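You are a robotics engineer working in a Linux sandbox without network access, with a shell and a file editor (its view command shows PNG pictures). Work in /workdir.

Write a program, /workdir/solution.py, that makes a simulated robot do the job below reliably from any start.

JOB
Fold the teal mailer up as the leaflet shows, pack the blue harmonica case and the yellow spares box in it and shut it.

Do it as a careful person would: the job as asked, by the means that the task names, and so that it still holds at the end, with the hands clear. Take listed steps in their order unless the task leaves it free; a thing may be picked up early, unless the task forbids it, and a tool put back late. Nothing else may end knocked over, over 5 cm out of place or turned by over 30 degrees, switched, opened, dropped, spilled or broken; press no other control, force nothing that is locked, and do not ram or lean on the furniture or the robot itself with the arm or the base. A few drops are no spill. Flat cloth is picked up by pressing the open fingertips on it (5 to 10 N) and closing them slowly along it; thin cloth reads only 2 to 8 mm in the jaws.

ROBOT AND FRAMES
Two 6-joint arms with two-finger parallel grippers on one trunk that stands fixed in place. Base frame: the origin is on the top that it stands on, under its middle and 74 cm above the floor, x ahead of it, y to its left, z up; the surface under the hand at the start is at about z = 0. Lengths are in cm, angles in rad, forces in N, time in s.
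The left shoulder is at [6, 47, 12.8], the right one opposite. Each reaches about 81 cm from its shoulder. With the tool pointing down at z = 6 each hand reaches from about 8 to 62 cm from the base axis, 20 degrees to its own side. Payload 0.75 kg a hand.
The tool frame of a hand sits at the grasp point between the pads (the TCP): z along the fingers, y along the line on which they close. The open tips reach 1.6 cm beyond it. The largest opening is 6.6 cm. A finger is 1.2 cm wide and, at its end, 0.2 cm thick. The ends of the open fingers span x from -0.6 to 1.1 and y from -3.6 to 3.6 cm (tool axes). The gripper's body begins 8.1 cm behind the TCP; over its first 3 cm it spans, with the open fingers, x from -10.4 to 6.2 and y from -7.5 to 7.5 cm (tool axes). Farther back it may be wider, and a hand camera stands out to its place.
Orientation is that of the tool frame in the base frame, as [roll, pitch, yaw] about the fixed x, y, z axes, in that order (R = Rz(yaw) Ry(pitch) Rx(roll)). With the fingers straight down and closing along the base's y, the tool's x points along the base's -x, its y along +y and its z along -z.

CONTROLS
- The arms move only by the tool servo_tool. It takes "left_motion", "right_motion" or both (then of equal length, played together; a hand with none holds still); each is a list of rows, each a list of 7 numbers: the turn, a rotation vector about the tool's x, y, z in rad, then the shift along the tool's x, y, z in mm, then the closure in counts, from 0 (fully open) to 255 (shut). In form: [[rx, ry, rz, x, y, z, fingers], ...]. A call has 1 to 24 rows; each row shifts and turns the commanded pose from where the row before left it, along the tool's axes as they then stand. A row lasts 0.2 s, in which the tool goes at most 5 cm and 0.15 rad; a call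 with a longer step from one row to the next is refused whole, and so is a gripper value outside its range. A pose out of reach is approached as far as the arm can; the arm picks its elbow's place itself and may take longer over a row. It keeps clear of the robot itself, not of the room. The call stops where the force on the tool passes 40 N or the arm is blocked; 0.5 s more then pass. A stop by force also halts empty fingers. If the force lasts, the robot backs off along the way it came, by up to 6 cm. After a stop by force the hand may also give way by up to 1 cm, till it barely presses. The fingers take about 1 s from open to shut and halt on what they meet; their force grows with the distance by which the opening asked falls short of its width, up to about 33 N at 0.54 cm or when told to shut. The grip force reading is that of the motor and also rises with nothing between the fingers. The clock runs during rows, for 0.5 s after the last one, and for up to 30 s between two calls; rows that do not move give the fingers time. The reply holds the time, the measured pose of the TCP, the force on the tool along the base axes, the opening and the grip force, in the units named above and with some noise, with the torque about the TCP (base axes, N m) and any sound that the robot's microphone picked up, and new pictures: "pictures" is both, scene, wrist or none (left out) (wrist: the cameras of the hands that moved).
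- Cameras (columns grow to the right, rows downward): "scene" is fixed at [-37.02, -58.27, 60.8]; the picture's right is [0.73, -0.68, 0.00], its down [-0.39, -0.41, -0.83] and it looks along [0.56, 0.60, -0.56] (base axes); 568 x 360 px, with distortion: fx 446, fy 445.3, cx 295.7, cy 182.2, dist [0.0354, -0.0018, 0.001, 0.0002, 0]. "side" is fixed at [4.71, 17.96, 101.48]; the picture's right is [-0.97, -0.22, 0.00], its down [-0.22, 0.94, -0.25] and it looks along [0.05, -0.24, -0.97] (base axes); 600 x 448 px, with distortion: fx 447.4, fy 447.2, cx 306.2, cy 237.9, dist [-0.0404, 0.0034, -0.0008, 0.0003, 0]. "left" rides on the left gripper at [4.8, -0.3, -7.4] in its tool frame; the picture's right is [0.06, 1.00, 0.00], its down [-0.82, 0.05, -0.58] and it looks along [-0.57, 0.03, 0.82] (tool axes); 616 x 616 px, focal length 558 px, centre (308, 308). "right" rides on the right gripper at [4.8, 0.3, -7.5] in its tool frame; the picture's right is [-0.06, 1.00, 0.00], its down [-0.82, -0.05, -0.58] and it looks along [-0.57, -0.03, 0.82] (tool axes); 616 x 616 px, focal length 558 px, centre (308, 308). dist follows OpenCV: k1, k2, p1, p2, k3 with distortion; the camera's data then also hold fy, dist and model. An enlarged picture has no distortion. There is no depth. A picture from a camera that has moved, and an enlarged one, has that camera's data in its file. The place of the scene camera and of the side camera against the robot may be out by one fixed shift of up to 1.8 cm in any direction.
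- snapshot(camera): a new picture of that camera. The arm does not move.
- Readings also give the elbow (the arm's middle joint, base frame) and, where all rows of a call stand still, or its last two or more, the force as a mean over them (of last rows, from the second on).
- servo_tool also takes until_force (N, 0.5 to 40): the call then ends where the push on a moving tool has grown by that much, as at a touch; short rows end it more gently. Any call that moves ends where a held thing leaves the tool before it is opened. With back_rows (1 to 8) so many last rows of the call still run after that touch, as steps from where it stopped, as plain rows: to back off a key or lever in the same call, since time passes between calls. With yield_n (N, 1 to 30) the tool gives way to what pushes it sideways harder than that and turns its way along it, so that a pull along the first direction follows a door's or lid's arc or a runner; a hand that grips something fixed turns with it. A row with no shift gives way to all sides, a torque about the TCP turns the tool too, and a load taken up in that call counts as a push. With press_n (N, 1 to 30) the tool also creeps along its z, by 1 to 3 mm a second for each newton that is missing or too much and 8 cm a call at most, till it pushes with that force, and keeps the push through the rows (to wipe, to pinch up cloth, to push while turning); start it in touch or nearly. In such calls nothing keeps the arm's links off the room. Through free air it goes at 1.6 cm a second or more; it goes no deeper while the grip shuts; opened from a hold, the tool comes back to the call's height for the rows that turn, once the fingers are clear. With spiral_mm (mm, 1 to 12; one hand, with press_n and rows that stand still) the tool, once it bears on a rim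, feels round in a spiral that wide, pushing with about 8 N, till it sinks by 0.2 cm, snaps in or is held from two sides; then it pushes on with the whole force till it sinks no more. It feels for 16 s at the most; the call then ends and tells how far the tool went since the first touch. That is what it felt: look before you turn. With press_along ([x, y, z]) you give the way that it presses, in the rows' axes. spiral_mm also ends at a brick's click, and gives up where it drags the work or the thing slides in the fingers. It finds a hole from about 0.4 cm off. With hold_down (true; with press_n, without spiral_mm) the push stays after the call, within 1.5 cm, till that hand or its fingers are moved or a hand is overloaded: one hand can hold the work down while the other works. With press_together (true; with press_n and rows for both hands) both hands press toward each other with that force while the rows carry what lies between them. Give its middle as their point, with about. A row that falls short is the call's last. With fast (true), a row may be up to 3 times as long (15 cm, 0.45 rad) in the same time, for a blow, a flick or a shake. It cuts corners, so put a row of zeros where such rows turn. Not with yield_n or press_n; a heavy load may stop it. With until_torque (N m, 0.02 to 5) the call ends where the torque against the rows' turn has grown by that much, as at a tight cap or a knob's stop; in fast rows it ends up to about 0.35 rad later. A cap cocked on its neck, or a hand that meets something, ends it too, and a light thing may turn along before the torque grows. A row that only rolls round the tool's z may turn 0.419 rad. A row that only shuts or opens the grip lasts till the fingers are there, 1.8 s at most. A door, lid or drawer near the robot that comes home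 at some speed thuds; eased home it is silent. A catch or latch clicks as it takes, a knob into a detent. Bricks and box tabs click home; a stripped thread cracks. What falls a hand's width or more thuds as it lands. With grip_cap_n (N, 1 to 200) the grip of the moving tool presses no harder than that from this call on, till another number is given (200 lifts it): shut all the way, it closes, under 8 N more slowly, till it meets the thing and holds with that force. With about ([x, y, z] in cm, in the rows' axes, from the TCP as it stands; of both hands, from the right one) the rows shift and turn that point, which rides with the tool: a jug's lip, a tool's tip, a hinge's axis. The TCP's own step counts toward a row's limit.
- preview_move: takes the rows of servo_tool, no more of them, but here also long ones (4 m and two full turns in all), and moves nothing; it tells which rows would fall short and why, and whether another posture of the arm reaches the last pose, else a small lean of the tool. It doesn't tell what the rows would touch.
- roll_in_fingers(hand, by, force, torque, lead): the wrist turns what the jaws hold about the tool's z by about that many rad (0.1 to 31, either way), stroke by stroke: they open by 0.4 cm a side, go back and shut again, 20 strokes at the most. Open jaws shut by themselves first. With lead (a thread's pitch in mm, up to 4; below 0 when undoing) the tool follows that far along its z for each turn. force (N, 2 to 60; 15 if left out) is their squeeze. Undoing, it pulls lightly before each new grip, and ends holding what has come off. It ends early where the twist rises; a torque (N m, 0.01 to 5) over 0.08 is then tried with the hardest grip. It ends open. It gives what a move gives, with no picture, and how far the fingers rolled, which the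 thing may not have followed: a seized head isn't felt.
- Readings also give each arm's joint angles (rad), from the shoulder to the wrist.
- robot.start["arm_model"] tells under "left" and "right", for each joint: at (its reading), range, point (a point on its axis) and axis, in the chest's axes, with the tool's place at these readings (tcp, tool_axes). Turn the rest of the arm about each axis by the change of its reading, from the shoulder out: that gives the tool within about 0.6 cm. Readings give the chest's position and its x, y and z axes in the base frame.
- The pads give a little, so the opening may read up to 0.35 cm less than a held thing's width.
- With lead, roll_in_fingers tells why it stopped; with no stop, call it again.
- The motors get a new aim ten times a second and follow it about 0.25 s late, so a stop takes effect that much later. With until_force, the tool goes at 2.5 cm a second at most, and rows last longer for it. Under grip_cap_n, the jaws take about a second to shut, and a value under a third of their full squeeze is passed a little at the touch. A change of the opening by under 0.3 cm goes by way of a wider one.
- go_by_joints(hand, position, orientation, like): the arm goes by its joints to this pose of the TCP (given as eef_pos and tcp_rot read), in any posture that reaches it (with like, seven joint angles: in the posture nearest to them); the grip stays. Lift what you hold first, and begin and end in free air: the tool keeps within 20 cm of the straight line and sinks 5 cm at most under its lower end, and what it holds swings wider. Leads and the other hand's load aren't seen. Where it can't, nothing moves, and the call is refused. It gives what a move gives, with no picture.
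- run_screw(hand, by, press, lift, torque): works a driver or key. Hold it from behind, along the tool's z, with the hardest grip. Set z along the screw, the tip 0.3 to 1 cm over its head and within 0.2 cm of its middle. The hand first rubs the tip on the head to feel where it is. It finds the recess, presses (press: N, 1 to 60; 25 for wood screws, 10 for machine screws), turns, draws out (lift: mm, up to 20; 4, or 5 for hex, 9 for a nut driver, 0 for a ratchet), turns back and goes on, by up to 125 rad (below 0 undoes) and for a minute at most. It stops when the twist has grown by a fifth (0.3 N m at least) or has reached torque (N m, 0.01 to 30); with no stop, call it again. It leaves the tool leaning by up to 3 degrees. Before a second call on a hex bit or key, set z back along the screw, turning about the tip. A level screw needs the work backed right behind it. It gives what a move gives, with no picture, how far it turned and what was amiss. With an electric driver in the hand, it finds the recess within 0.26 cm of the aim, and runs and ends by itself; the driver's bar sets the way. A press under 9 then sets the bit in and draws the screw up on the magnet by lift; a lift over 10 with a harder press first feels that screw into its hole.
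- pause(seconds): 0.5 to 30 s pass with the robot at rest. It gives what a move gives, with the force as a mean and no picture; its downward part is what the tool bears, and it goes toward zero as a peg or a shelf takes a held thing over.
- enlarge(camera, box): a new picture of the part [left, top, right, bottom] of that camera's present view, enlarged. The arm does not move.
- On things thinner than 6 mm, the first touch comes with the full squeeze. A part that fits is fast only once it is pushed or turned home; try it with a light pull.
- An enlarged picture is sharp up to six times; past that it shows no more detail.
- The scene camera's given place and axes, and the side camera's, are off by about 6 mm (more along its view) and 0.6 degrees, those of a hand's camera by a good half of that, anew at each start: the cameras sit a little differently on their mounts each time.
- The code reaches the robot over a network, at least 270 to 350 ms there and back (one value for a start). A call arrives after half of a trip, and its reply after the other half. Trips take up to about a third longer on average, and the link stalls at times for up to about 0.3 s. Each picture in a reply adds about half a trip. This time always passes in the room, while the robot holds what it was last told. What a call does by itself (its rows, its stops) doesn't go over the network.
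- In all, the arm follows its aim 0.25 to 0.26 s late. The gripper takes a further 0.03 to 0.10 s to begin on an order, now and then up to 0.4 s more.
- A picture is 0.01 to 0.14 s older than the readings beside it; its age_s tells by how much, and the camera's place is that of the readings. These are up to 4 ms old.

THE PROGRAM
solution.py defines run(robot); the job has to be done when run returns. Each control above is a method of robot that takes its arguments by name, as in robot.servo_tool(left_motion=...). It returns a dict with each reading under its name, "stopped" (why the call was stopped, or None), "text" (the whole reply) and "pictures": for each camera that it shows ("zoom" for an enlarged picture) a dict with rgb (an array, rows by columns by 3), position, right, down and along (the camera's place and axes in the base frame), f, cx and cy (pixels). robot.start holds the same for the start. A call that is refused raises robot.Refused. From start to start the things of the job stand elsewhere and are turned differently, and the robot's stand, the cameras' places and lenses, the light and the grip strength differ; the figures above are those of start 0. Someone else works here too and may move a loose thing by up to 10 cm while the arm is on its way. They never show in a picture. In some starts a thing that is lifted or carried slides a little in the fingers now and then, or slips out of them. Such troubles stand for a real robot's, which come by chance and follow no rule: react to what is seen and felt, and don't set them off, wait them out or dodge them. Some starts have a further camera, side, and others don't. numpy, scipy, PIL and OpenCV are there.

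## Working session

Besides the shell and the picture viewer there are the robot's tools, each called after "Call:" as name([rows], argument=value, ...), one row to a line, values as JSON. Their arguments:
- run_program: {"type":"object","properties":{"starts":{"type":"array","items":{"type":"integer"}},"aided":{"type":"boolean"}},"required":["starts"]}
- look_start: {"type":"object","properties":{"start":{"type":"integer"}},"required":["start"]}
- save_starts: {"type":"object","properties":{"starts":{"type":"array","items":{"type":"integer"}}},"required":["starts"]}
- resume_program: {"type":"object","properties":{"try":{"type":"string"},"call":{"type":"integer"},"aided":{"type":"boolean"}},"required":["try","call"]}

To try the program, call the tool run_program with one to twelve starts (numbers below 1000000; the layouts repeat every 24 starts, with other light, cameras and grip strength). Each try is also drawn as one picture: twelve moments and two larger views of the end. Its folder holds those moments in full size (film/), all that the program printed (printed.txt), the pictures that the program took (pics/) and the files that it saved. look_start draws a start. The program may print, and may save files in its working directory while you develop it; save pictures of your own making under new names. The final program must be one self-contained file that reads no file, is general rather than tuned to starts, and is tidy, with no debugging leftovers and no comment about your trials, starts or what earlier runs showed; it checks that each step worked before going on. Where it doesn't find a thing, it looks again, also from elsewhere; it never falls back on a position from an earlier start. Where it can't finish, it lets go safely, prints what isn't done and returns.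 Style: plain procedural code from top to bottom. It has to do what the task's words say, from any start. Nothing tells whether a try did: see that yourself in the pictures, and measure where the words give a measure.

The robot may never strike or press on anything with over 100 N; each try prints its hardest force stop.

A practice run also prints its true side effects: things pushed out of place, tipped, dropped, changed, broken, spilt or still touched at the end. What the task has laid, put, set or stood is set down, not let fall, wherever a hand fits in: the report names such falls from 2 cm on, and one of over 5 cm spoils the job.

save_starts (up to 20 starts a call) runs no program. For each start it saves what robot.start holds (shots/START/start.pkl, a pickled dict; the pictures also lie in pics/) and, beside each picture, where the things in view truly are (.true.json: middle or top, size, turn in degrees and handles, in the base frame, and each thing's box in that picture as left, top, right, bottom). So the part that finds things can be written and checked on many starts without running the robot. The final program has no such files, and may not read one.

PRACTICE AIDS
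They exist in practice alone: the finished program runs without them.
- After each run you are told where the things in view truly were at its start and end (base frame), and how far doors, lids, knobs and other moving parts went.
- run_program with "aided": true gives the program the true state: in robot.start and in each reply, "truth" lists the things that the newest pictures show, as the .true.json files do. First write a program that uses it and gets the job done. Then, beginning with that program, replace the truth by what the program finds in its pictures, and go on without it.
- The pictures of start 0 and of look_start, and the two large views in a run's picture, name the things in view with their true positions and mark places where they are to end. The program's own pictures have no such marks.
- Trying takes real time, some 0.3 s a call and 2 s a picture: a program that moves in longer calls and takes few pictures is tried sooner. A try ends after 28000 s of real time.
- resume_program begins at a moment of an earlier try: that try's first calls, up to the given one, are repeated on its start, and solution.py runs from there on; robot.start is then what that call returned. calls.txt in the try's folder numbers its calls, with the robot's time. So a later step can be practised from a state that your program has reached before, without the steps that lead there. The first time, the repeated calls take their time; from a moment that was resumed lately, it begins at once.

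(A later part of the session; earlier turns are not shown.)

```bash
cd /workdir && cat src/d_way.py src/e_see.py src/f_start.py
```

```text
# ---------------------------------------------------------------- free ways

KEEP_OUT = np.array([[(-8, 14, -9), (28, 38, 3.2)],       # where the tray with the goods may stand
                     [(17, 32, -9), (52, 58, 15)],        # the bench's left end
                     [(17, -90, -9), (52, -49, 6)]])      # the bench's right end


def shell(x, y, back, step=1.3):
    """Points on the faces of a block, in tool axes from the fingertips."""
    grid = np.stack(np.meshgrid(*[np.linspace(a, b, 2 + int((b - a) / step)) for a, b in (x, y, back)],
                                indexing='ij'), -1)
    outside = np.ones(grid.shape[:3], bool)
    outside[1:-1, 1:-1, 1:-1] = False
    return grid[outside] * [1, 1, -1]


GRIPPER = np.vstack([shell((-2.3, 2.3), (-7.5, 7.5), (9.2, 11.3)), shell((4.1, 6.2), (-1.5, 1.5), (8.7, 10.5)),
                     shell((-11.7, -6.5), (-2.2, 2.2), (11.2, 15.3), 2), shell((-6, -3), (-2.2, 2.2), (11.5, 13), 2),
                     shell((-4, 2.5), (-3.5, 3.5), (12, 23), 2.5)])
FINGER = np.array([(x, y, -back) for back, thick in ((0, 0.15), (1.3, 0.7), (2.7, 1.3), (4, 1.85), (5.5, 2.4), (7, 2.6))
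                   for x in (-0.2 - 0.35 * back, 0.85 + 0.28 * back) for y in (0, thick)])


def hand_points(hand, q, opening):
    tip, R, joints, axes = forward(hand, q)
    finger = FINGER + [0, opening / 2, 0]
    ring = [3.3 * (cosd(a) * axes[2] + sind(a) * np.cross(axes[2], axes[3])) for a in range(0, 360, 60)]
    forearm = (np.linspace(joints[2], joints[3], 10)[:, None] + ring).reshape(-1, 3)
    return np.vstack([tip + np.vstack([finger, finger * [1, -1, 1], GRIPPER]) @ R.T, forearm])


def gaps_to_card(points):
    B, origin = box_frame()
    points, gaps = (points - origin) @ B, np.full(len(points), 4.0)
    for name, (R, t) in panel_frames({}).items():
        close = np.flatnonzero(np.abs((points - t) @ R[:, 2]) < 4)
        local, edges = (points[close] - t) @ R, HULLS[name]
        beside = np.max(local[:, :2] @ edges[:, :2].T + edges[:, 2], axis=1, initial=0)
        gaps[close] = np.minimum(gaps[close], np.hypot(beside, local[:, 2]))
    return gaps


def clearances(hand, aims):
    """For each aim, how near the hand comes to the card, the room, the other arm or the end of a joint."""
    joints = np.array([inverse(hand, *aim[:2]) for aim in aims])
    P = np.vstack([hand_points(hand, q, aim[2]) for q, aim in zip(joints, aims)])
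    x, y, z = P.T
    other = ARM[OTHER[hand]]
    gaps = np.min([
        z, gaps_to_card(P),
        np.hypot(x + 0.27 * np.maximum(z - 8, 0), y) - np.where(z < 10, 6, 3.5),
        np.hypot(x - 6, np.abs(y) - 47) - np.where(z < 3, 11, np.where(z < 20, 7.5, -9)),
        np.max([y - 19, z - 27, 40 + 0.55 * z - x], axis=0),
        *[np.maximum(low - P, P - high).max(axis=1) for low, high in KEEP_OUT],
        cKDTree(hand_points(OTHER[hand], other['q'], other['aim'][2])).query(P, distance_upper_bound=6)[0] - 1.5,
    ], axis=0).reshape(len(aims), -1).min(axis=1)
    stretch = [np.linalg.norm(forward(hand, q)[0] - aim[0]) for q, aim in zip(joints, aims)]
    return np.min([gaps, 15 * np.minimum(joints - LOW, HIGH - joints).min(axis=1), 12 * (joints[:, 4] - 0.1),
                   12 * (2.85 - joints[:, 2]), 4 - 20 * np.array(stretch)], axis=0)


def toll(gaps):
    return 1 + 1000 * np.exp(-3 * np.maximum(gaps, -0.5))


def free_way(hand, goal):
    """The cheapest way over a net of poses round both ends; nearness to anything makes a stretch dear."""
    start = (*ARM[hand]['aim'][:3], np.zeros(3))
    B, s = box_frame()[0], SIDE[hand]
    turning = between(hand, start, inverse(hand, *start[:2]), goal, True)
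    near = [B @ d for d in ((0, 0, 4), (0, 5 * s, 2), (-4, 0, 3))]
    far = [B @ d for d in ((0, 0, 10), (0, 9 * s, 6), (-6, 0, 11), (-5, 7 * s, 11), (0, 15 * s, 9), (5, 9 * s, 12),
                           (-3, 3 * s, 19))]
    poses = []
    for end in (start, goal):
        poses += [(end[0] + d, *end[1:]) for d in near + [-7 * end[1][:, 2]]]
        poses += [(end[0] + d, turning(t)[1], *end[2:]) for d in far for t in (0, 0.5, 1)]
    poses = [start, goal] + [pose for pose, gap in zip(poses, clearances(hand, poses)) if gap > 0.6]
    joints, tips = np.array([inverse(hand, *pose[:2]) for pose in poses]), np.array([pose[0] for pose in poses])
    lengths = 1 + np.linalg.norm(tips[:, None] - tips, axis=2) + 10 * np.abs(joints[:, None] - joints)[..., 3:].max(axis=2)
    costs, known = lengths.copy(), set()
    while True:
        after, route = dijkstra(costs, indices=1, return_predecessors=True)[1], [0]
        while route[-1] != 1:
            route.append(after[route[-1]])
        fresh = [leg for leg in zip(route, route[1:]) if leg not in known]
        if not fresh:
            return [poses[k] for k in route[1:]]
        a, b = fresh[-(len(known) % 2)]
        path = between(hand, poses[a], joints[a], poses[b], True)
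        shares = np.linspace(0, 1, 2 + int(lengths[a, b] / 1.6), endpoint=False)
        costs[a, b] = costs[b, a] = lengths[a, b] * toll(clearances(hand, [path(t + shares[1] / 2) for t in shares])).mean()
        known.add((a, b))


def travel(robot, hand, goal):
    if np.any(ARM[hand]['aim'][3]):
        move(robot, {hand: [shifted(hand), shifted(hand, (0, 0, 1.5))]}, speed=4)
    for _ in range(2):
        if move(robot, {hand: free_way(hand, goal)}, speed=20, by_joints=True):
            if np.linalg.norm(hand_pose(hand)[0] - goal[0]) < 1.3:
                return learn_sag(hand)
            take_over(hand, goal[2])


# ---------------------------------------------------------------- seeing

def rim(outline, step=0.5):
    """Points along an outline, and the outward direction at each."""
    corners = np.array(outline, float)
    sense = np.sign(cv2.contourArea(corners.astype(np.float32), True))
    points, outward = [], []
    for a, b in zip(corners, np.roll(corners, -1, axis=0)):
        n = 1 + int(np.linalg.norm(b - a) / step)
        points += list(np.linspace(a, b, n, endpoint=False))
        outward += [sense * unit([b[1] - a[1], a[0] - b[0]])] * n
    return np.array(points), np.array(outward)


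RIMS = {name: rim(panel[3]) for name, panel in PANELS.items()}
IS_CUT = np.concatenate([np.min([np.max((points + 0.15 * outward) @ edges[:, :2].T + edges[:, 2], axis=1)
                                 for edges in HULLS.values()], axis=0) > 0.01 for points, outward in RIMS.values()])
MOUNT = {hand: (np.array([4.8, -0.28 * s, -9.12]), Rotation.from_euler('ZYZ', [176.6 * s, 35.1, -90], True).as_matrix())
         for hand, s in SIDE.items()}
PAD = rim([(-0.15, -0.05), (0.85, -0.05), (2.71, -5.55), (-1.12, -5.55)], 0.1)
CAMERAS = {}
SHRINK = 3


def axes_of(picture):
    return np.column_stack([picture['right'], picture['down'], picture['along']])


def view_of(camera, picture):
    """A picture sorted into the card's teal, its thin brown cut edges and the bare bench; the grey arms count as none."""
    r, g, b = cv2.GaussianBlur(picture['rgb'].astype(np.float32), (0, 0), 1).transpose(2, 0, 1)
    green, warmth = (g - r) / (g + r + 15), (r - b) / (r + b + 60)
    teal = (green > 0.09) & (b > 0.6 * g) & (b < 1.25 * g)
    wood = (r > 1.08 * g) & (r < 1.4 * g) & (r > b + 45) & (r < 2.8 * b)
    warm, bright = (np.median(warmth[wood]), np.median(r[wood])) if wood.mean() > 0.02 else (0.24, 220)
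    bare = (warmth > 0.75 * warm) & (r > 1.06 * g) | (r > max(0.95 * bright, 150)) & ~teal
    broad = 25 if camera in HANDS else 9
    filled = cv2.morphologyEx(green, cv2.MORPH_CLOSE, np.ones((broad, broad)))
    cuts = cv2.GaussianBlur(((filled > 0.15) & (green < 0.5 * filled)).astype(np.float32), (0, 0), broad / 2.5)
    view = dict(picture, camera=camera, axes=axes_of(picture), teal=teal, bare=bare, cuts=np.minimum(3 * cuts, 1),
                votes=cv2.resize(teal.astype(np.float32) - bare, None, None, 1 / SHRINK, 1 / SHRINK, cv2.INTER_AREA))
    if camera in HANDS and 'q' not in view:
        place, axes = MOUNT[camera]
        R = view['axes'] @ axes.T
        view['q'] = inverse(camera, view['position'] - R @ place, R, read_joints(camera), AS_READ)
    return view


def project(view, known, points):
    """Pixels of the points, and how many pixels a cm is wide at each."""
    camera, pivot, axes, behind = view['camera'], view['position'], view['axes'], 0
    if camera in HANDS:
        pivot, R = forward(camera, view['q'], known[camera + ' arm'])[:2]
        axes, behind = R @ MOUNT[camera][1], MOUNT[camera][0] @ MOUNT[camera][1]
    error = known[camera + ' camera']
    local = (points - pivot) @ (axes @ turn(error[3:])) - behind - error[:3]
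    scale = view['f'] / np.where(local[:, 2] > 1, local[:, 2], np.nan)
    return local[:, :2] * scale[:, None] + [view['cx'] - 0.5, view['cy'] - 0.5], scale


def take_view(robot, camera, points):
    """A new picture; of a fixed camera only the part round those points, enlarged."""
    if camera in HANDS:
        return view_of(camera, robot.snapshot(camera=camera)['pictures'][camera])
    pixels = project(CAMERAS[camera], KNOWN, points)[0]
    whole = np.array(CAMERAS[camera]['rgb'].shape[1::-1])
    size = whole * np.clip(((np.ptp(pixels, axis=0) + 50) / whole).max(), 0.2, 0.95)
    corner = np.clip((pixels.min(axis=0) + pixels.max(axis=0) - size) / 2, 0, whole - size)
    box = [int(x) for x in (*corner, *(corner + size))]
    return view_of(camera, robot.enlarge(camera=camera, box=box)['pictures']['zoom'])


def card_rims(known):
    """For each panel its rim points, their outward directions and its normal, in the base frame."""
    B, origin = box_frame(known['place'])
    return [(origin + B @ t + RIMS[name][0] @ (B @ R[:, :2]).T, RIMS[name][1] @ (B @ R[:, :2]).T, B @ R[:, 2])
            for name, (R, t) in panel_frames(known).items()]


def near_faces(view, rims):
    return [points + CARD / 2 * np.sign(normal @ (view['position'] - points[0])) * normal for points, _, normal in rims]


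def cover(view, known, faces, shrink):
    """The pixels that those faces would cover."""
    mask = np.zeros(np.round(np.array(view['teal'].shape) / shrink).astype(int), np.uint8)
    pixels = (project(view, known, np.vstack(faces))[0] + 0.5) / shrink - 0.5
    for face in np.split(pixels, np.cumsum([len(face) for face in faces])):
        face = face[np.isfinite(face[:, 0])]
        if len(face):
            cv2.fillPoly(mask, [np.round(16 * face).astype(np.int32)], 1, shift=4)
    return mask


def card_votes(views, known):
    """The teal, less the bare bench, that the card would cover in those views, in square cm, and the cut edges it meets."""
    rims, total = card_rims(known), 0
    cut = np.vstack([points for points, _, _ in rims])[IS_CUT]
    for view in views:
        pixel = SHRINK * np.linalg.norm(view['position'] - box_frame()[1]) / view['f']
        total += pixel ** 2 * np.sum(view['votes'] * cover(view, known, near_faces(view, rims), SHRINK))
        total += np.sum(pixels_of(view['cuts'], project(view, known, cut)[0]))
    return total


def varied(spreads, x):
    """What is known, with each figure named in `spreads` changed by x times its spread."""
    known = dict(KNOWN)
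    for (key, spread), part in zip(spreads.items(), np.split(x, np.cumsum([np.size(s) for s in spreads.values()]))):
        known[key] = known[key] + spread * part.reshape(np.shape(spread))
    return known


def climb(score, x, steps, ways=None):
    """Change x along one way at a time (by default one figure), by ever smaller steps, while the score rises."""
    best, ways = score(x), np.eye(len(x)) if ways is None else ways
    for step in steps:
        rising = True
        while rising:
            rising = False
            for change in np.vstack([ways, -ways]) * step:
                value = score(x + change)
                if value > best:
                    x, best, rising = x + change, value, True
    return x, best


def pixels_of(image, pixels, outside=0):
    x, y = np.moveaxis(np.nan_to_num(pixels, nan=-9), -1, 0)
    return ndimage.map_coordinates(np.asarray(image, np.float32), [y, x], order=1, cval=outside)


def match_edges(view, known, reach):
    """Pair the rim points on the card's outline with the nearest edge from teal to bare bench."""
    rims = card_rims(known)
    faces = near_faces(view, rims)
    points, outward = np.vstack(faces), np.vstack([r[1] for r in rims])
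    pixels, scale = project(view, known, points)
    along = project(view, known, points + 0.1 * np.vstack([np.cross(r[1], r[2]) for r in rims]))[0] - pixels
    across = along[:, ::-1] * [1, -1] / np.linalg.norm(along, axis=1)[:, None]
    across *= np.sign(np.sum((project(view, known, points + 0.1 * outward)[0] - pixels) * across, axis=1))[:, None]
    index = np.flatnonzero(np.isfinite(across[:, 0]))
    line = lambda cm, more=0: pixels[index, None] + (scale[index, None] * cm + more)[..., None] * across[index, None]
    inside = pixels_of(cover(view, known, faces, 1), line(np.array([-0.3, 0.4, 0.8])))
    index = index[(inside[:, 0] > 0.5) & (inside[:, 1:] < 0.5).all(axis=1)]
    offsets = np.arange(-reach, reach, 0.02)
    teal = pixels_of(view['teal'], line(offsets)) > 0.5
    edge = teal[:, :-1] & ~teal[:, 1:] & (pixels_of(view['bare'], line(offsets[1:] + 0.3, 4)) > 0.5) \
        & (pixels_of(view['teal'], line(offsets[1:] - 0.2, -2)) > 0.5)
    nearest = np.where(edge, np.abs(offsets[1:]), 99).argmin(axis=1)
    found = edge.any(axis=1)
    return index[found], line(offsets[nearest, None] + 0.01)[found, 0], (across / scale[:, None])[index[found]]


def edge_misses(views, matches, known):
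    rims = card_rims(known)
    return np.nan_to_num(np.concatenate([
        np.sum((project(view, known, np.vstack(near_faces(view, rims))[index])[0] - seen) * across, axis=1)
        for view, (index, seen, across) in zip(views, matches)]))


def fit_edges(views, spreads, x, reaches):
    """Draw the card's outline onto the edges in the views. Gives the length of outline that fits."""
    for reach in reaches:
        matches = [match_edges(view, varied(spreads, x), reach) for view in views]
        misses = edge_misses(views, matches, varied(spreads, x))
        slopes = np.column_stack([(edge_misses(views, matches, varied(spreads, x + dx)) - misses) / 1e-4
                                  for dx in 1e-4 * np.eye(len(x))])
        step = np.zeros(len(x))
        for _ in range(5):
            weighted = slopes.T * 8 / (1 + ((misses + slopes @ step) / (0.25 * reach)) ** 2) ** 2
            step = -np.linalg.solve(weighted @ slopes + np.eye(len(x)), weighted @ misses + x)
        x = x + step
    KNOWN.update(varied(spreads, x))
    return 0.5 * np.sum(np.abs(misses + slopes @ step) < 0.15), 0.5 * len(misses)


def fit_fingers(hand, views):
    """Where the hand's camera sits on its mount, from the dark outline of the open fingers."""
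    light = cv2.GaussianBlur(np.mean([np.log(view['rgb'][..., 1] + 10.) for view in views], axis=0), (0, 0), 1.5)
    place, axes = MOUNT[hand]

    def light_at(shift, gap):
        x, z = (PAD[0] + gap * PAD[1])[PAD[0][:, 1] > -5.4].T
        local = (np.vstack([np.c_[x, 0 * x + y, z] for y in (OPEN / 2, -OPEN / 2)]) - place) @ axes - shift
        return pixels_of(light, views[0]['f'] * local[:, :2] / local[:, 2:] + views[0]['cx'] - 0.5, np.nan)

    shift = np.zeros(3)
    for gap in (0.6, 0.25, 0.1, 0.04):
        contrast = lambda x: sum(np.nanmean(np.minimum(light_at(x, g) - light_at(x, -g), 0.8)) for g in (gap, gap / 2))
        shift = climb(contrast, shift, (gap / 2, gap / 4))[0]
    KNOWN[hand + ' camera'] = np.r_[shift, 0, 0, 0]


def all_views(robot, points):
    return [take_view(robot, camera, points) for camera in CAMERAS]


def card_points():
    return np.vstack([points for points, _, _ in card_rims(KNOWN)])


def fit_card(views, folds):
    spreads = {'place': vec(2, 2, 5), **dict.fromkeys(folds, 12.)}
    score = lambda x: card_votes(views, varied(spreads, x)) - np.minimum(2 * x * x, 8 + np.abs(x)).sum()
    ways = np.eye(3 + len(folds))
    starts = sorted((np.array(list(np.ndindex(7, 7, 5))) - (3, 3, 2)) * (2, 2, 3) @ ways[:3], key=score)[-5:]
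    x = max((climb(score, x, (1, 0.5), ways[:3])[0] for x in starts), key=score)
    for name, way in zip(folds, ways[3:]):
        x = max([x] + [x + way * (a - KNOWN[name]) / 12 for a in range(-40, 170, 8)], key=score)
    buckling = [0, 0, 0] + [{'back': -1, 'lid': 1.4}.get(name, 0) for name in folds]
    KNOWN.update(varied(spreads, climb(score, x, (1, 0.5, 0.25, 0.12), np.vstack([ways, buckling]))[0]))
    spreads.update({name: 4. if name in folds else 1.5 for name in PANELS if KNOWN[name] or name in folds})
    fitting, seen = fit_edges(views, spreads, np.zeros(2 + len(spreads)), (1.2, 0.8, 0.5, 0.4, 0.4))
    return fitting > max(20, 0.42 * seen)


def watching(hand):
    return aim_at((0, 23 * SIDE[hand], 9), lean(90 * SIDE[hand], 60, 0), OPEN)


def look(robot, *folds):
    """Find the mailer's place anew, and the angles of the creases named; if need be, with the free hands out of the way."""
    before = dict(KNOWN)
    LAST['views'] = all_views(robot, card_points())
    if fit_card(LAST['views'], folds):
        return
    KNOWN.update(before)
    free = {hand: ARM[hand]['aim'] for hand in HANDS
            if ARM[hand]['aim'][0][2] > 2 and abs(width(hand) - ARM[hand]['aim'][2]) < 0.12}
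    for hand in free:
        travel(robot, hand, drawn_back(watching(hand), 5))
    LAST['views'] = all_views(robot, BENCH)
    need(fit_card(LAST['views'], folds), 'the mailer is not to be seen clearly')
    for hand, aim in free.items():
        travel(robot, hand, aim)


def approach(robot, goals, *folds):
    """Bring hands to their goals at the loose mailer, and again if it has been moved meanwhile."""
    for _ in range(4):
        for hand, goal in goals().items():
            travel(robot, hand, goal)
        before = KNOWN['place']
        look(robot, *folds)
        if np.all(np.abs(KNOWN['place'] - before) < (1, 1, 5)):
            return move(robot, {hand: [goal] for hand, goal in goals().items()})
    raise Failed('the mailer does not stay where it is')


def wake(robot):
    LAST.update(robot.start)
    KNOWN.update(dict.fromkeys(PANELS, 0.0), place=np.zeros(3))
    for camera, picture in robot.start['pictures'].items():
        CAMERAS[camera] = dict(picture, camera=camera, axes=axes_of(picture))
        KNOWN[camera + ' camera'] = np.zeros(6)
    for hand in HANDS:
        KNOWN[hand + ' arm'] = AS_READ
        ARM[hand]['sag'] = np.zeros(6)
        take_over(hand, OPEN)


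# ---------------------------------------------------------------- finding the blank

# Views from which each arm's errors show best: spot on the blank, lean of the tool, distance of the camera.
SURVEY = {'right': [((7, -13), (-180, 40, -90), 32), ((13, -10), (-75, 90, 30), 32), ((7, 13), (-135, 70, 30), 26),
                    ((7, -13), (0, 50, 150), 20), ((7, 13), (-30, 50, 150), 32), ((22, 0), (-105, 30, 180), 32)],
          'left': [((13, 10), (90, 30, -150), 32), ((7, -13), (75, 40, 120), 32), ((7, 13), (45, 40, 90), 32),
                   ((7, 13), (75, 70, -60), 26), ((7, 13), (135, 50, -90), 32), ((7, 13), (90, 70, 30), 32)]}
BENCH = np.array([(x, y, 0.) for x in range(-8, 40) for y in range(-46, 46)])


def aim_camera(hand, point, R, distance):
    place, axes = MOUNT[hand]
    return point - R @ (place + distance * axes[:, 2]), R, OPEN, np.zeros(3)


def park(robot, hand):
    s = SIDE[hand]
    travel(robot, hand, (vec(27, 28 * s - 9, 19), lean(90 * s, 80, 0), OPEN, np.zeros(3)))


def search_blank(views):
    """Try the flat blank, turned every way, on the teal that the views show on the bench."""
    teal = sum(pixels_of(view['teal'], project(view, KNOWN, BENCH)[0]) for view in views) > 0.5
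    if teal.sum() < 200:
        return False
    KNOWN['place'] = np.median(BENCH[teal], axis=0)
    spreads = {'place': vec(4, 4, 12)}
    tries = [climb(lambda x: card_votes(views, varied(spreads, x)), vec(-1.5 * cosd(a), -1.5 * sind(a), a / 12),
                   (1, 0.5, 0.25)) for a in range(-180, 180, 30)]
    x, area = max(tries, key=lambda found: found[1])
    KNOWN.update(varied(spreads, x))
    return area > 400


def calibrate(views):
    """Fit the arms' and the cameras' errors together with the flat blank's place."""
    for hand in HANDS:
        fit_fingers(hand, [view for view in views if view['camera'] == hand])
    spreads = {'place': vec(3, 3, 3), **{hand + ' arm': np.repeat((0.025, 0.25), (6, 3)) for hand in HANDS}}
    close = [view for view in views if view['camera'] in HANDS]
    x = climb(lambda x: card_votes(close, varied(spreads, x)) - 5 * x @ x, np.zeros(21), (1, 0.5, 0.25))[0]
    spreads.update({camera + ' camera': np.repeat((0.1, 0.006) if camera in HANDS else (1.3, 0.01), 3) for camera in CAMERAS})
    fitting, seen = fit_edges(views, spreads, np.r_[x, np.zeros(6 * len(CAMERAS))], (4, 3, 2, 2, 1.5, 1, 0.7, 0.5, 0.4, 0.4))
    return fitting > max(400, 0.85 * seen)


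def find_mailer(robot):
    fixed = [camera for camera in CAMERAS if camera not in HANDS]
    for attempt in range(3):
        KNOWN.update({key: 0 * value for key, value in KNOWN.items()})
        for hand in HANDS:
            park(robot, hand)
        if not search_blank([take_view(robot, camera, BENCH) for camera in (CAMERAS if attempt else fixed)]):
            continue
        views = []
        for hand, survey in SURVEY.items():
            B, origin = box_frame()
            for spot, leaning, distance in survey:
                aim = aim_camera(hand, origin + B @ vec(*spot, 0), lean(*leaning), distance)
                if clearances(hand, [aim])[0] > 2:
                    travel(robot, hand, aim)
                    views.append(take_view(robot, hand, None))
            park(robot, hand)
        if calibrate(views + all_views(robot, card_points())):
            return
    raise Failed('the flat mailer is not to be seen clearly')
```

```bash
cd /workdir && cat src/h_pack.py src/i_lid.py src/z_run.py dev/harness.py
```

```text
# ---------------------------------------------------------------- packing

# Size, and where it goes in the mailer: u, and how far the tool tips forward there to stay clear of the lid.
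GOODS = {'yellow spares box': (vec(16.8, 3.8, 1.8), 3.15, 22), 'blue harmonica case': (vec(17, 4, 2.8), -1.1, 0)}
CUBE = np.array([np.roll([(a, b, c) for a, b in oblong(-0.5, 0.5, -0.5, 0.5)], axis, 1)
                 for axis in range(3) for c in (-0.5, 0.5)]) + (0, 0, 0.5)


def colour_of(name, view):
    r, g, b = cv2.GaussianBlur(view['rgb'].astype(np.float32), (0, 0), 1).transpose(2, 0, 1)
    if name.startswith('yellow'):
        return (g - b > 0.42 * (g + b + 15)) & (r > g) & (r < 1.7 * g)
    return (b - r > 0.12 * (b + r + 15)) & (b > 1.15 * g)


def goods_faces(name, place):
    B, origin = box_frame(place)
    return list(origin + (0, 0, 0.35) + CUBE * GOODS[name][0] @ B.T)


def fit_goods(name, views, guesses):
    """The place (x, y, heading) at which the thing covers most of its colour, and how much that is, in square cm."""
    middle, rims, votes = vec(*guesses[0][:2], 1.5), card_rims(KNOWN), []
    for view in views:
        hiding = [p for p, _, normal in rims if (normal @ (view['position'] - p[0])) * (normal @ (middle - p[0])) < 0]
        against = (0.2 + 0.8 * (view['teal'] | view['bare'])) * (1 - cover(view, KNOWN, hiding, 1))
        pixel = 2 * np.linalg.norm(view['position'] - middle) / view['f']
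        weight = pixel ** 2 * (1 if view['camera'] in HANDS else 0.3)
        votes.append(weight * cv2.resize(np.where(colour_of(name, view), 1, -against), None, None, 0.5, 0.5, cv2.INTER_AREA))
    scale = vec(1, 1, 8)
    score = lambda x: sum(np.sum(vote * cover(view, KNOWN, goods_faces(name, x * scale), 2)) for view, vote in zip(views, votes))
    x, area = climb(score, max((guess / scale for guess in guesses), key=score), (2, 1, 0.5, 0.2, 0.1, 0.05))
    return x * scale, area


def search_goods(robot, name):
    """Look over the whole bench, with the left hand's camera from one side after the other."""
    for spot, azimuth in (((9, 22), 10), ((18, 15), 60), ((20, 0), 90)):
        travel(robot, 'left', aim_camera('left', vec(*spot, 0), lean(azimuth, 105, 0), 33))
        views = all_views(robot, BENCH)
        seen = sum(pixels_of(colour_of(name, view), project(view, KNOWN, BENCH + (0, 0, 2.5))[0]) for view in views)
        crowd = ndimage.gaussian_filter(seen.reshape(len(set(BENCH[:, 0])), -1), 3, mode='constant')
        place, area = fit_goods(name, views, [BENCH[crowd.argmax()] + (0, 0, a) for a in range(0, 180, 15)])
        if area > 20:
            return place
    raise Failed(f'the {name} is not to be seen')


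def goods_grip(name, place, tilt, along, up, opening):
    """The left hand across the thing, that far from its middle and tipped along its length."""
    B, origin = box_frame(place)
    R, height = B @ lean(0, 90 - tilt, 0), GOODS[name][0][2]
    return origin + B @ (along, 0, 0.4 + max(0.6, height - 1.6) + up) - 0.35 * R[:, 0], R, opening, np.zeros(3)


def pick_goods(robot, name, place):
    """Gives the tool's tilt on the thing, or None if it is not in the fingers.

    A thing too near the arm's own foot is only drawn away from it, by one end."""
    room = lambda grip: min(*clearances('left', [goods_grip(name, *grip, 5, OPEN)]), 1.8) - abs(grip[2]) / 8
    for _ in range(4):
        place, tilt, along = max([(place + (0, 0, a), *way) for way in ((0, 0), (-12, 0), (12, 0), (-22, -5.5), (22, 5.5))
                                  for a in (0, 180)], key=room)
        travel(robot, 'left', goods_grip(name, place, tilt, along, 5, OPEN))
        before, (place, area) = place, fit_goods(name, all_views(robot, np.vstack(goods_faces(name, place))), [place])
        if area < 15:
            return None
        if np.all(np.abs(place - before) < (1, 1, 8)):
            break
    grip = lambda up, opening: goods_grip(name, place, tilt, along, up, opening)
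    move(robot, {'left': [grip(3, 6), grip(0, 6)]}, speed=6)
    settle(robot, 'left', within=0.2)
    move(robot, {'left': [grip(0, 0)] * 4})
    LAST['carrying'] = 1.4 < width('left') < 4.4 and not along
    if LAST['carrying'] and move(robot, {'left': [grip(11, 0)]}, speed=12) and width('left') > 1.4:
        return tilt
    LAST['carrying'] = False
    if along:
        move(robot, {'left': [shifted('left', (0, -4, 0.1))]}, speed=4)
    move(robot, {'left': [shifted('left', opening=5.5)] * 4 + [shifted('left', (0, 0, 5), 5.5)]})
    return None


def lies_inside(place):
    B, origin = box_frame()
    return np.all(np.abs((place - origin)[:2] @ B[:2, :2]) < (4.5, 2))


def stow_goods(robot, name, tilt):
    (_, breadth, height), u, tip_over = GOODS[name]
    held_at = max(0.6, height - 1.6)
    down = CARD + held_at * cosd(tip_over) + breadth / 2 * sind(tip_over)
    inside = lambda u, z, a, opening=0: aim_at((u, 0, z), turn_y(-np.radians(a)) @ lean(90, 90 - tilt, 0), opening)
    if not move(robot, {'left': [aim_at((-5, 8, 13), lean(90, 90 - tilt, 0))]}, by_joints=True):
        return False
    look(robot)
    move(robot, {'left': [inside(-2.8, 11, 0)]})
    settle(robot, 'left', within=0.2)
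    entry = -2.2 + 0.14 * tip_over, 7, tip_over
    if width('left') < 1.4 or not move(robot, {'left': [inside(*entry), inside(u - 0.4, down + 1.5, tip_over)]}, speed=6):
        return False
    settle(robot, 'left')
    move(robot, {'left': [inside(u, down, tip_over)]}, speed=3)
    settle(robot, 'left', within=0.3)
    move(robot, {'left': [inside(u - 0.01 * tip_over, down, tip_over, breadth + 0.6)] * 4})
    move(robot, {'left': [inside(*entry, breadth + 0.6), inside(-2.8, 10, 0, breadth + 0.6), inside(-2.8, 13, 0, OPEN)]}, speed=8)
    look(robot)
    B, origin = box_frame()
    place, area = fit_goods(name, LAST['views'], [origin + B @ (u, 0, 0) + (0, 0, KNOWN['place'][2] + 90)])
    return area > 10 and lies_inside(place)


def pack_one(robot, name):
    for _ in range(6):
        place = search_goods(robot, name)
        if lies_inside(place):
            return
        tilt = pick_goods(robot, name, place)
        stowed = tilt is not None and stow_goods(robot, name, tilt)
        LAST['carrying'] = False
        if stowed:
            return
    raise Failed(f'the {name} does not get into the mailer')


def pack_goods(robot):
    for name in GOODS:
        pack_one(robot, name)


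# ---------------------------------------------------------------- the lid

def wall_grip(hand, z, opening):
    s = SIDE[hand]
    return aim_at((-1.4 - 0.36 * z, 10 * s, z), turn_y(np.radians(-20)) @ lean(90 * s, 90, -90 * s), opening)


def hold_side_wall(robot, hand):
    approach(robot, lambda: {hand: wall_grip(hand, 9.5, 3.2)})
    settle(robot, hand, within=0.3)
    move(robot, {hand: [wall_grip(hand, 4, 3.2)]}, speed=8)
    settle(robot, hand, within=0.2)
    move(robot, {hand: [wall_grip(hand, 4, 0)] * 4})
    need(0.5 < width(hand) < 1.3, f'the {hand} wall is not in the fingers')


def release_side_wall(robot, hand):
    opened = shifted(hand, opening=3.2)
    move(robot, {hand: [opened] * 3 + [drawn_back(opened, 6)]})


def tuck_grip(angle, opening=0.0):
    R, t = panel_frames({'tuck': angle})['tuck']
    return aim_at(t + R @ (TUCK_U + 3, 6.8, 0), R @ lean(90, 0, -90), opening)


def wing_grip(hand, angle, opening=0.0):
    s, (R, t) = SIDE[hand], panel_frames({hand + ' wing': angle})[hand + ' wing']
    slant = np.interp(angle, (50, 105), (34, 42))
    return aim_at(t + R @ (LID_U + 5.9, s * (LID_V + 4.6), 0), R @ lean(s * slant, 0, 90 * s), opening)


def crease(robot, hand, flap, grip):
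    """Pinch a flap of the upright lid and bend it past square; it springs back about half the way."""
    for _ in range(3):
        start = int(KNOWN[flap])
        travel(robot, hand, drawn_back(grip(start, 5), 4.5))
        move(robot, {hand: [grip(start, 5)]}, speed=8)
        settle(robot, hand, within=0.3)
        move(robot, {hand: [grip(start)] * 5})
        if width(hand) > 0.1:
            move(robot, {hand: [grip(a) for a in (*range(start, 106, 5), *[106] * 6)]})
            move(robot, {hand: [grip(a) for a in range(100, 57, -6)]})
            KNOWN[flap] = 54
        opened = shifted(hand, opening=2.5)
        move(robot, {hand: [opened] * 3 + [drawn_back(opened, 5)]})
        look(robot, flap, 'lid')
        if KNOWN[flap] > 35:
            return
    raise Failed(f'the {flap} does not take a crease')


def crease_lid_flaps(robot):
    travel(robot, 'left', drawn_back(tuck_grip(0, 5), 7))
    hold_side_wall(robot, 'right')
    slide(robot, ['right'], (24.5, -3, 0), 'lid')
    crease(robot, 'left', 'tuck', tuck_grip)
    crease(robot, 'left', 'left wing', lambda *figures: wing_grip('left', *figures))
    hold_side_wall(robot, 'left')
    release_side_wall(robot, 'right')
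    crease(robot, 'right', 'right wing', lambda *figures: wing_grip('right', *figures))
    release_side_wall(robot, 'left')


def straddle(hand, lid, wing, above=0.0):
    """One fingertip on the outside of the wing, the other on the tuck flap, by which it draws the lid down."""
    s, folds = SIDE[hand], {'lid': lid, hand + ' wing': wing, 'tuck': 55 + lid / 2}
    on_wing = on_panel(hand + ' wing', folds, (LID_U + 7.6, s * (LID_V + 3), -0.2))
    span = on_panel('tuck', folds, (TUCK_U + 2.5, 0, -0.2 - above)) - on_wing
    span[1] = -2.3 * s
    y, outward = unit(span), vec(0, s, lid / 130)
    z = -unit(outward - y * (y @ outward))
    flip = -np.sign(np.cross(y, z)[0])
    R = np.column_stack([flip * np.cross(y, z), flip * y, z])
    return aim_at(on_wing, R, min(OPEN, np.linalg.norm(span) - 0.2), finger=-flip)


def lead_wings_in(robot):
    both = lambda way, speed: move(robot, {hand: [straddle(hand, *step) for step in way] for hand in HANDS}, speed=speed)
    approach(robot, lambda: {hand: drawn_back(straddle(hand, KNOWN['lid'], 55, 1.5), 2.5) for hand in HANDS})
    settle(robot, *HANDS, within=0.3)
    start = int(KNOWN['lid'])
    both([(start, wing, 1.5) for wing in (55, 70, 85, 100)], 3)
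    both([(lid, 102 if lid < 44 else 98) for lid in (*range(start, 58, 4), 58)], 3)
    both([(56, 72), (45, 72, 1.5)], 5)
    move(robot, {hand: [drawn_back(straddle(hand, 40, 72, 1.5), 4)] for hand in HANDS}, speed=5)
    KNOWN.update({'back': 90, 'lid': 25, 'left wing': 86, 'right wing': 86})
    look(robot, 'lid', 'tuck', 'left wing', 'right wing')
    need(KNOWN['lid'] > 12 and min(KNOWN['left wing'], KNOWN['right wing']) > 72, 'the wings are not inside')


def closing(angle, radius, slope, opening, force=0):
    """The left hand astride the lid's front edge, its rear fingertip at that angle and radius round the lid's hinge."""
    y = vec(cosd(slope), 0, sind(slope))
    z = vec(sind(slope) * cosd(22), -sind(22), -cosd(slope) * cosd(22))
    flip = np.sign(np.cross(y, z)[1])
    R = np.column_stack([flip * np.cross(y, z), flip * y, z])
    point = (HALF_U - radius * sind(angle), 0, WALL + CARD / 2 + radius * cosd(angle))
    return aim_at(point, R, opening, (0, 0, -force), flip)


def shut_lid(robot):
    """With the right hand behind the mailer, one left finger leads the tuck flap in and the other presses the lid."""
    backing = lambda u: aim_at((u, 0, 6), lean(-45, 40, 30))
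    approach(robot, lambda: {'right': backing(8.5), 'left': closing(5, 14, 0, 6)}, 'lid')
    settle(robot, *HANDS, within=0.3)
    move(robot, {'right': [backing(6.3)]}, speed=3)
    tipping = [(8, 9.7, 0, 6), (22, 9.7, 0, 6), (35, 9.6, 10, 6)]
    leading = [(38, 9, 30, 5.3), (40, 8.3, 38, 5), (49, 7.6, 38, 5), (60, 7.1, 38, 5)]
    pressing = [(68, 8, 30, 5.3), (72, 8.3, 15, 6), *[(a, 8.7, 15, 6) for a in (78, 84, 90)], *[(90, 8.7, 15, 6, 10)] * 8]
    squaring = [(90, 8.7, 15, opening, 10) for opening in (5, 4, 3.3, 2.8, 2.8, 2.8, 2.8, 4.5, 4.5)]
    for stretch in (tipping, leading, pressing, squaring):
        move(robot, {'left': [closing(*step) for step in stretch]}, speed=3)
    move(robot, {'left': [shifted('left'), drawn_back(ARM['left']['aim'], 6)]}, speed=6)
    move(robot, {'right': [backing(8)]}, speed=6)
    KNOWN.update({'lid': 88, 'tuck': 90})
    for hand in HANDS:
        park(robot, hand)
    look(robot, 'lid', 'tuck', 'left wing', 'right wing')
    need(KNOWN['lid'] > 82 and KNOWN['tuck'] > 75, 'the lid does not stay shut')


# ---------------------------------------------------------------- the job

STEPS = [('find the mailer', find_mailer),
         ('square the blank up', square_up),
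         ('raise the back wall', raise_back_wall),
         ('raise the front wall', raise_front_wall),
         ('build the left wall', build_left_wall),
         ('build the right wall', build_right_wall),
         ('pack the goods', pack_goods),
         ("crease the lid's flaps", crease_lid_flaps),
         ('lead the wings in', lead_wings_in),
         ('shut the lid', shut_lid)]


def let_go(robot):
    for hand in HANDS:
        opened = shifted(hand, opening=min(OPEN, width(hand) + 2))
        move(robot, {hand: [opened] * 4 + [drawn_back(opened, 6)]}, speed=6, grip_cap_n=200)
    for hand in HANDS:
        park(robot, hand)


def run(robot):
    wake(robot)
    for done, (_, step) in enumerate(STEPS):
        try:
            step(robot)
        except (Failed, robot.Refused) as trouble:
            print(f'Stopped: {trouble}. Not done:', ', '.join(what for what, _ in STEPS[done:]))
            let_go(robot)
            return
    print('The mailer is folded, packed and shut.')

# ---- development harness
import pickle, copy, sys, traceback, time
np.set_printoptions(precision=2, suppress=True, linewidth=200)
TRUTH={}; LOG=[]; DEV={}
TN={'back wall':'back','front wall':'front','lid':'lid','tuck flap':'tuck'}
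for s_ in HANDS:
    for a_,b_ in (('back ear',)*2,('front ear',)*2,('lid wing','wing'),('outer wall','outer'),('wall top','top'),('inner wall','inner')): TN[f'{s_} {a_}']=f'{s_} {b_}'
SHORT=lambda n:''.join(w[0] for w in n.split()).upper()
f1=lambda v,d=1:' '.join(f'{x:.{d}f}' for x in v)
def true_state():
    k={n:TRUTH['teal mailer '+a]['now'] for a,n in TN.items() if 'teal mailer '+a in TRUTH}
    if 'teal mailer' in TRUTH: t=TRUTH['teal mailer']; k['place']=vec(*t['centre'][:2],t['yaw']+90.); k['tilt']=(t['tilt'] or 0,t['centre'][2])
    for n in GOODS:
        if n in TRUTH: k[n]=vec(*TRUTH[n]['centre'],TRUTH[n]['yaw'],TRUTH[n]['tilt'] or 0)
    return k
def where():
    st=[fr for fr in traceback.extract_stack() if fr.name not in ('play','move','<listcomp>','<dictcomp>','<lambda>','call','where','run','main','<module>','look','wrapped') and fr.filename==where.__code__.co_filename]
    return '/'.join(fr.name for fr in st[-2:])+f':{st[-1].lineno}' if st else ''
def slim(v):
    v={k:x for k,x in v.items() if k not in ('teal','bare','votes','cuts')}
    v['rgb']=cv2.imencode('.jpg',v['rgb'],[cv2.IMWRITE_JPEG_QUALITY,95,cv2.IMWRITE_JPEG_SAMPLING_FACTOR,cv2.IMWRITE_JPEG_SAMPLING_FACTOR_444])[1]; return v
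class Logged:
    def __init__(s,robot,n=0): s.r=robot; s.start=robot.start; s.Refused=robot.Refused; s.n=n
    def __getattr__(s,name):
        f=getattr(s.r,name)
        def call(**kw):
            DEV['tag']=tag=where(); s.n+=1
            peek=PEEK and name=='servo_tool' and 'find_mailer' not in tag and 'park' not in tag and 'settle' not in tag and 'bear' not in tag and not DEV.get('dry')
            try: r=f(**kw,**({'pictures':'scene'} if peek else {}))
            except s.Refused as e: print(s.n,tag,'REFUSED',e); raise
            if r.get('pictures') and not peek:
                TRUTH.update({t['name']:t for t in r.get('truth',[])}); return r
            TRUTH.clear(); news=''
            if peek:
                TRUTH.update({t['name']:t for t in r.pop('truth',[])}); r['pictures']={}; old=DEV.setdefault('true',{})
                for k,v in true_state().items():
                    lim={'place':(.3,.3,1.5),'tilt':(1.5,.25)}.get(k,(.3,.3,.3,4,4) if k in GOODS else 3.5)
                    if k in old and np.any(np.abs(np.subtract(v,old[k]))>lim): news+=f" {SHORT(k) if k in PANELS else k[:5]}:{f1(np.atleast_1d(v),0 if k in PANELS else 1)}"; old[k]=v
                    old.setdefault(k,v)
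            LAST.update(r)
            LOG.append(dict(n=s.n,tag=tag,r=r,known=dict(KNOWN),arm=copy.deepcopy(ARM),kw=kw))
            line=f"{s.n} t={r.get('clock')} {tag}"; B,c=box_frame(KNOWN.get('place',(0,0,0)))
            for h in HANDS:
                if h+'_motion' in kw or kw.get('hand')==h:
                    p,R=hand_pose(h); e=B.T@(p-ARM[h]['aim'][0]); p=B.T@(p+0.3*R[:,0]-c)
                    line+=f" | {h[0]} {f1(p,1)} e {f1(e*10,0)} F {f1(r[h+'_ft_force'],0)} w {r[h+'_width']:.2f}"
            line+=(' >>'+news if news else '')+' '+' '.join(l for l in r['text'].split('\n') if not l.startswith(('left_','right_','chest','clock','stops so far','left joints','right joints')))
            if not DEV.get('quiet'): print(line.replace(' (the readings are from after the stop); the commanded pose is now the measured one','').replace('the force on the tool passed its limit at','force'))
            return r
        return call
def watch(name,report):
    f=globals()[name]
    def wrapped(*a):
        before=dict(KNOWN); out=f(*a); T=true_state(); tag=where()
        LOG.append(dict(fit=name,tag=tag,before=before,after=dict(KNOWN),truth=T,out=out,aims={h:ARM[h]['aim'] for h in HANDS},args=[[slim(v) for v in x] if isinstance(x,list) and isinstance(x[0],dict) else x for x in a]))
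        print(f'SEE{len(LOG)-1}',tag,report(a,out,T,before)); return out
    globals()[name]=wrapped
def card_report(a,out,T,before):
    s=('' if out else 'BAD ')+f"[{f1(KNOWN['place'])}] d {f1(KNOWN['place']-before['place'])}"+(f" err {f1(KNOWN['place']-T['place'])}" if 'place' in T else '')+f" fit {f1(DEV['fit'],0)}"
    if 'tilt' in T and (T['tilt'][0] or T['tilt'][1]>0.25): s+=f" TILT{T['tilt']}"
    for n in PANELS:
        if len(a)>1 and n in a[1] or n in T and abs(T[n]-KNOWN[n])>6 and not n.endswith(('top','inner')): s+=f" {SHORT(n)}={KNOWN[n]:.0f}/{T.get(n,np.nan):.0f}"
    if len(a)==1: s+=''.join(f"\n  CAL {h} {KNOWN[h+' arm']*np.repeat((57.3,1),(6,3))} {KNOWN[h+' camera']*np.repeat((1,57.3),3)}" for h in HANDS)
    return s
def goods_report(a,out,T,before):
    t=T.get(a[0]); s=f"{a[0][:6]} [{f1(out[0])}] area {out[1]:.0f}"
    if t is not None:
        s+=f" err {f1(out[0][:2]-t[:2])} {(out[0][2]-t[3]+90)%180-90:.0f} z {t[2]} tilt {t[4]}"
        if 'place' in T: B,o=box_frame(T['place']); s+=f" inbox {f1((t[:3]-o)@B)}"
    return s
def _fit_edges(*a,f=fit_edges): DEV['fit']=f(*a); return DEV['fit']
fit_edges=_fit_edges
watch('fit_card',card_report); watch('calibrate',card_report); watch('fit_goods',goods_report)
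def run(robot):
    robot=Logged(robot); first=0
    if RESUME:
        e=[e for e in pickle.load(open(f'/workdir/runs/{RESUME[0]}/log.pkl','rb')) if e.get('mark')==RESUME[1]][-1]
        for k,v in e['state'].items(): globals()[k].update(v)
        LAST.update(robot.start); robot.n=e['n']; LOG.append(e); first=[f.__name__ for _,f in STEPS].index(RESUME[1])+1
    else:
        wake(robot)
        if NOSIDE: CAMERAS.pop('side',None)
    try:
        for _,f in STEPS[first:]:
            f(robot)
            LOG.append(dict(mark=f.__name__,n=robot.n,state=copy.deepcopy({k:globals()[k] for k in ('ARM','KNOWN','CAMERAS')})))
            print(f'=== mark {f.__name__} at call {robot.n}')
            if f.__name__==UNTIL: break
    except Exception as e: print('FAILED',e); traceback.print_exc(file=sys.stdout)
    finally:
        if not DEV.get('dry'): pickle.dump(LOG,open('log.pkl','wb')); print('\n'*3000)
```

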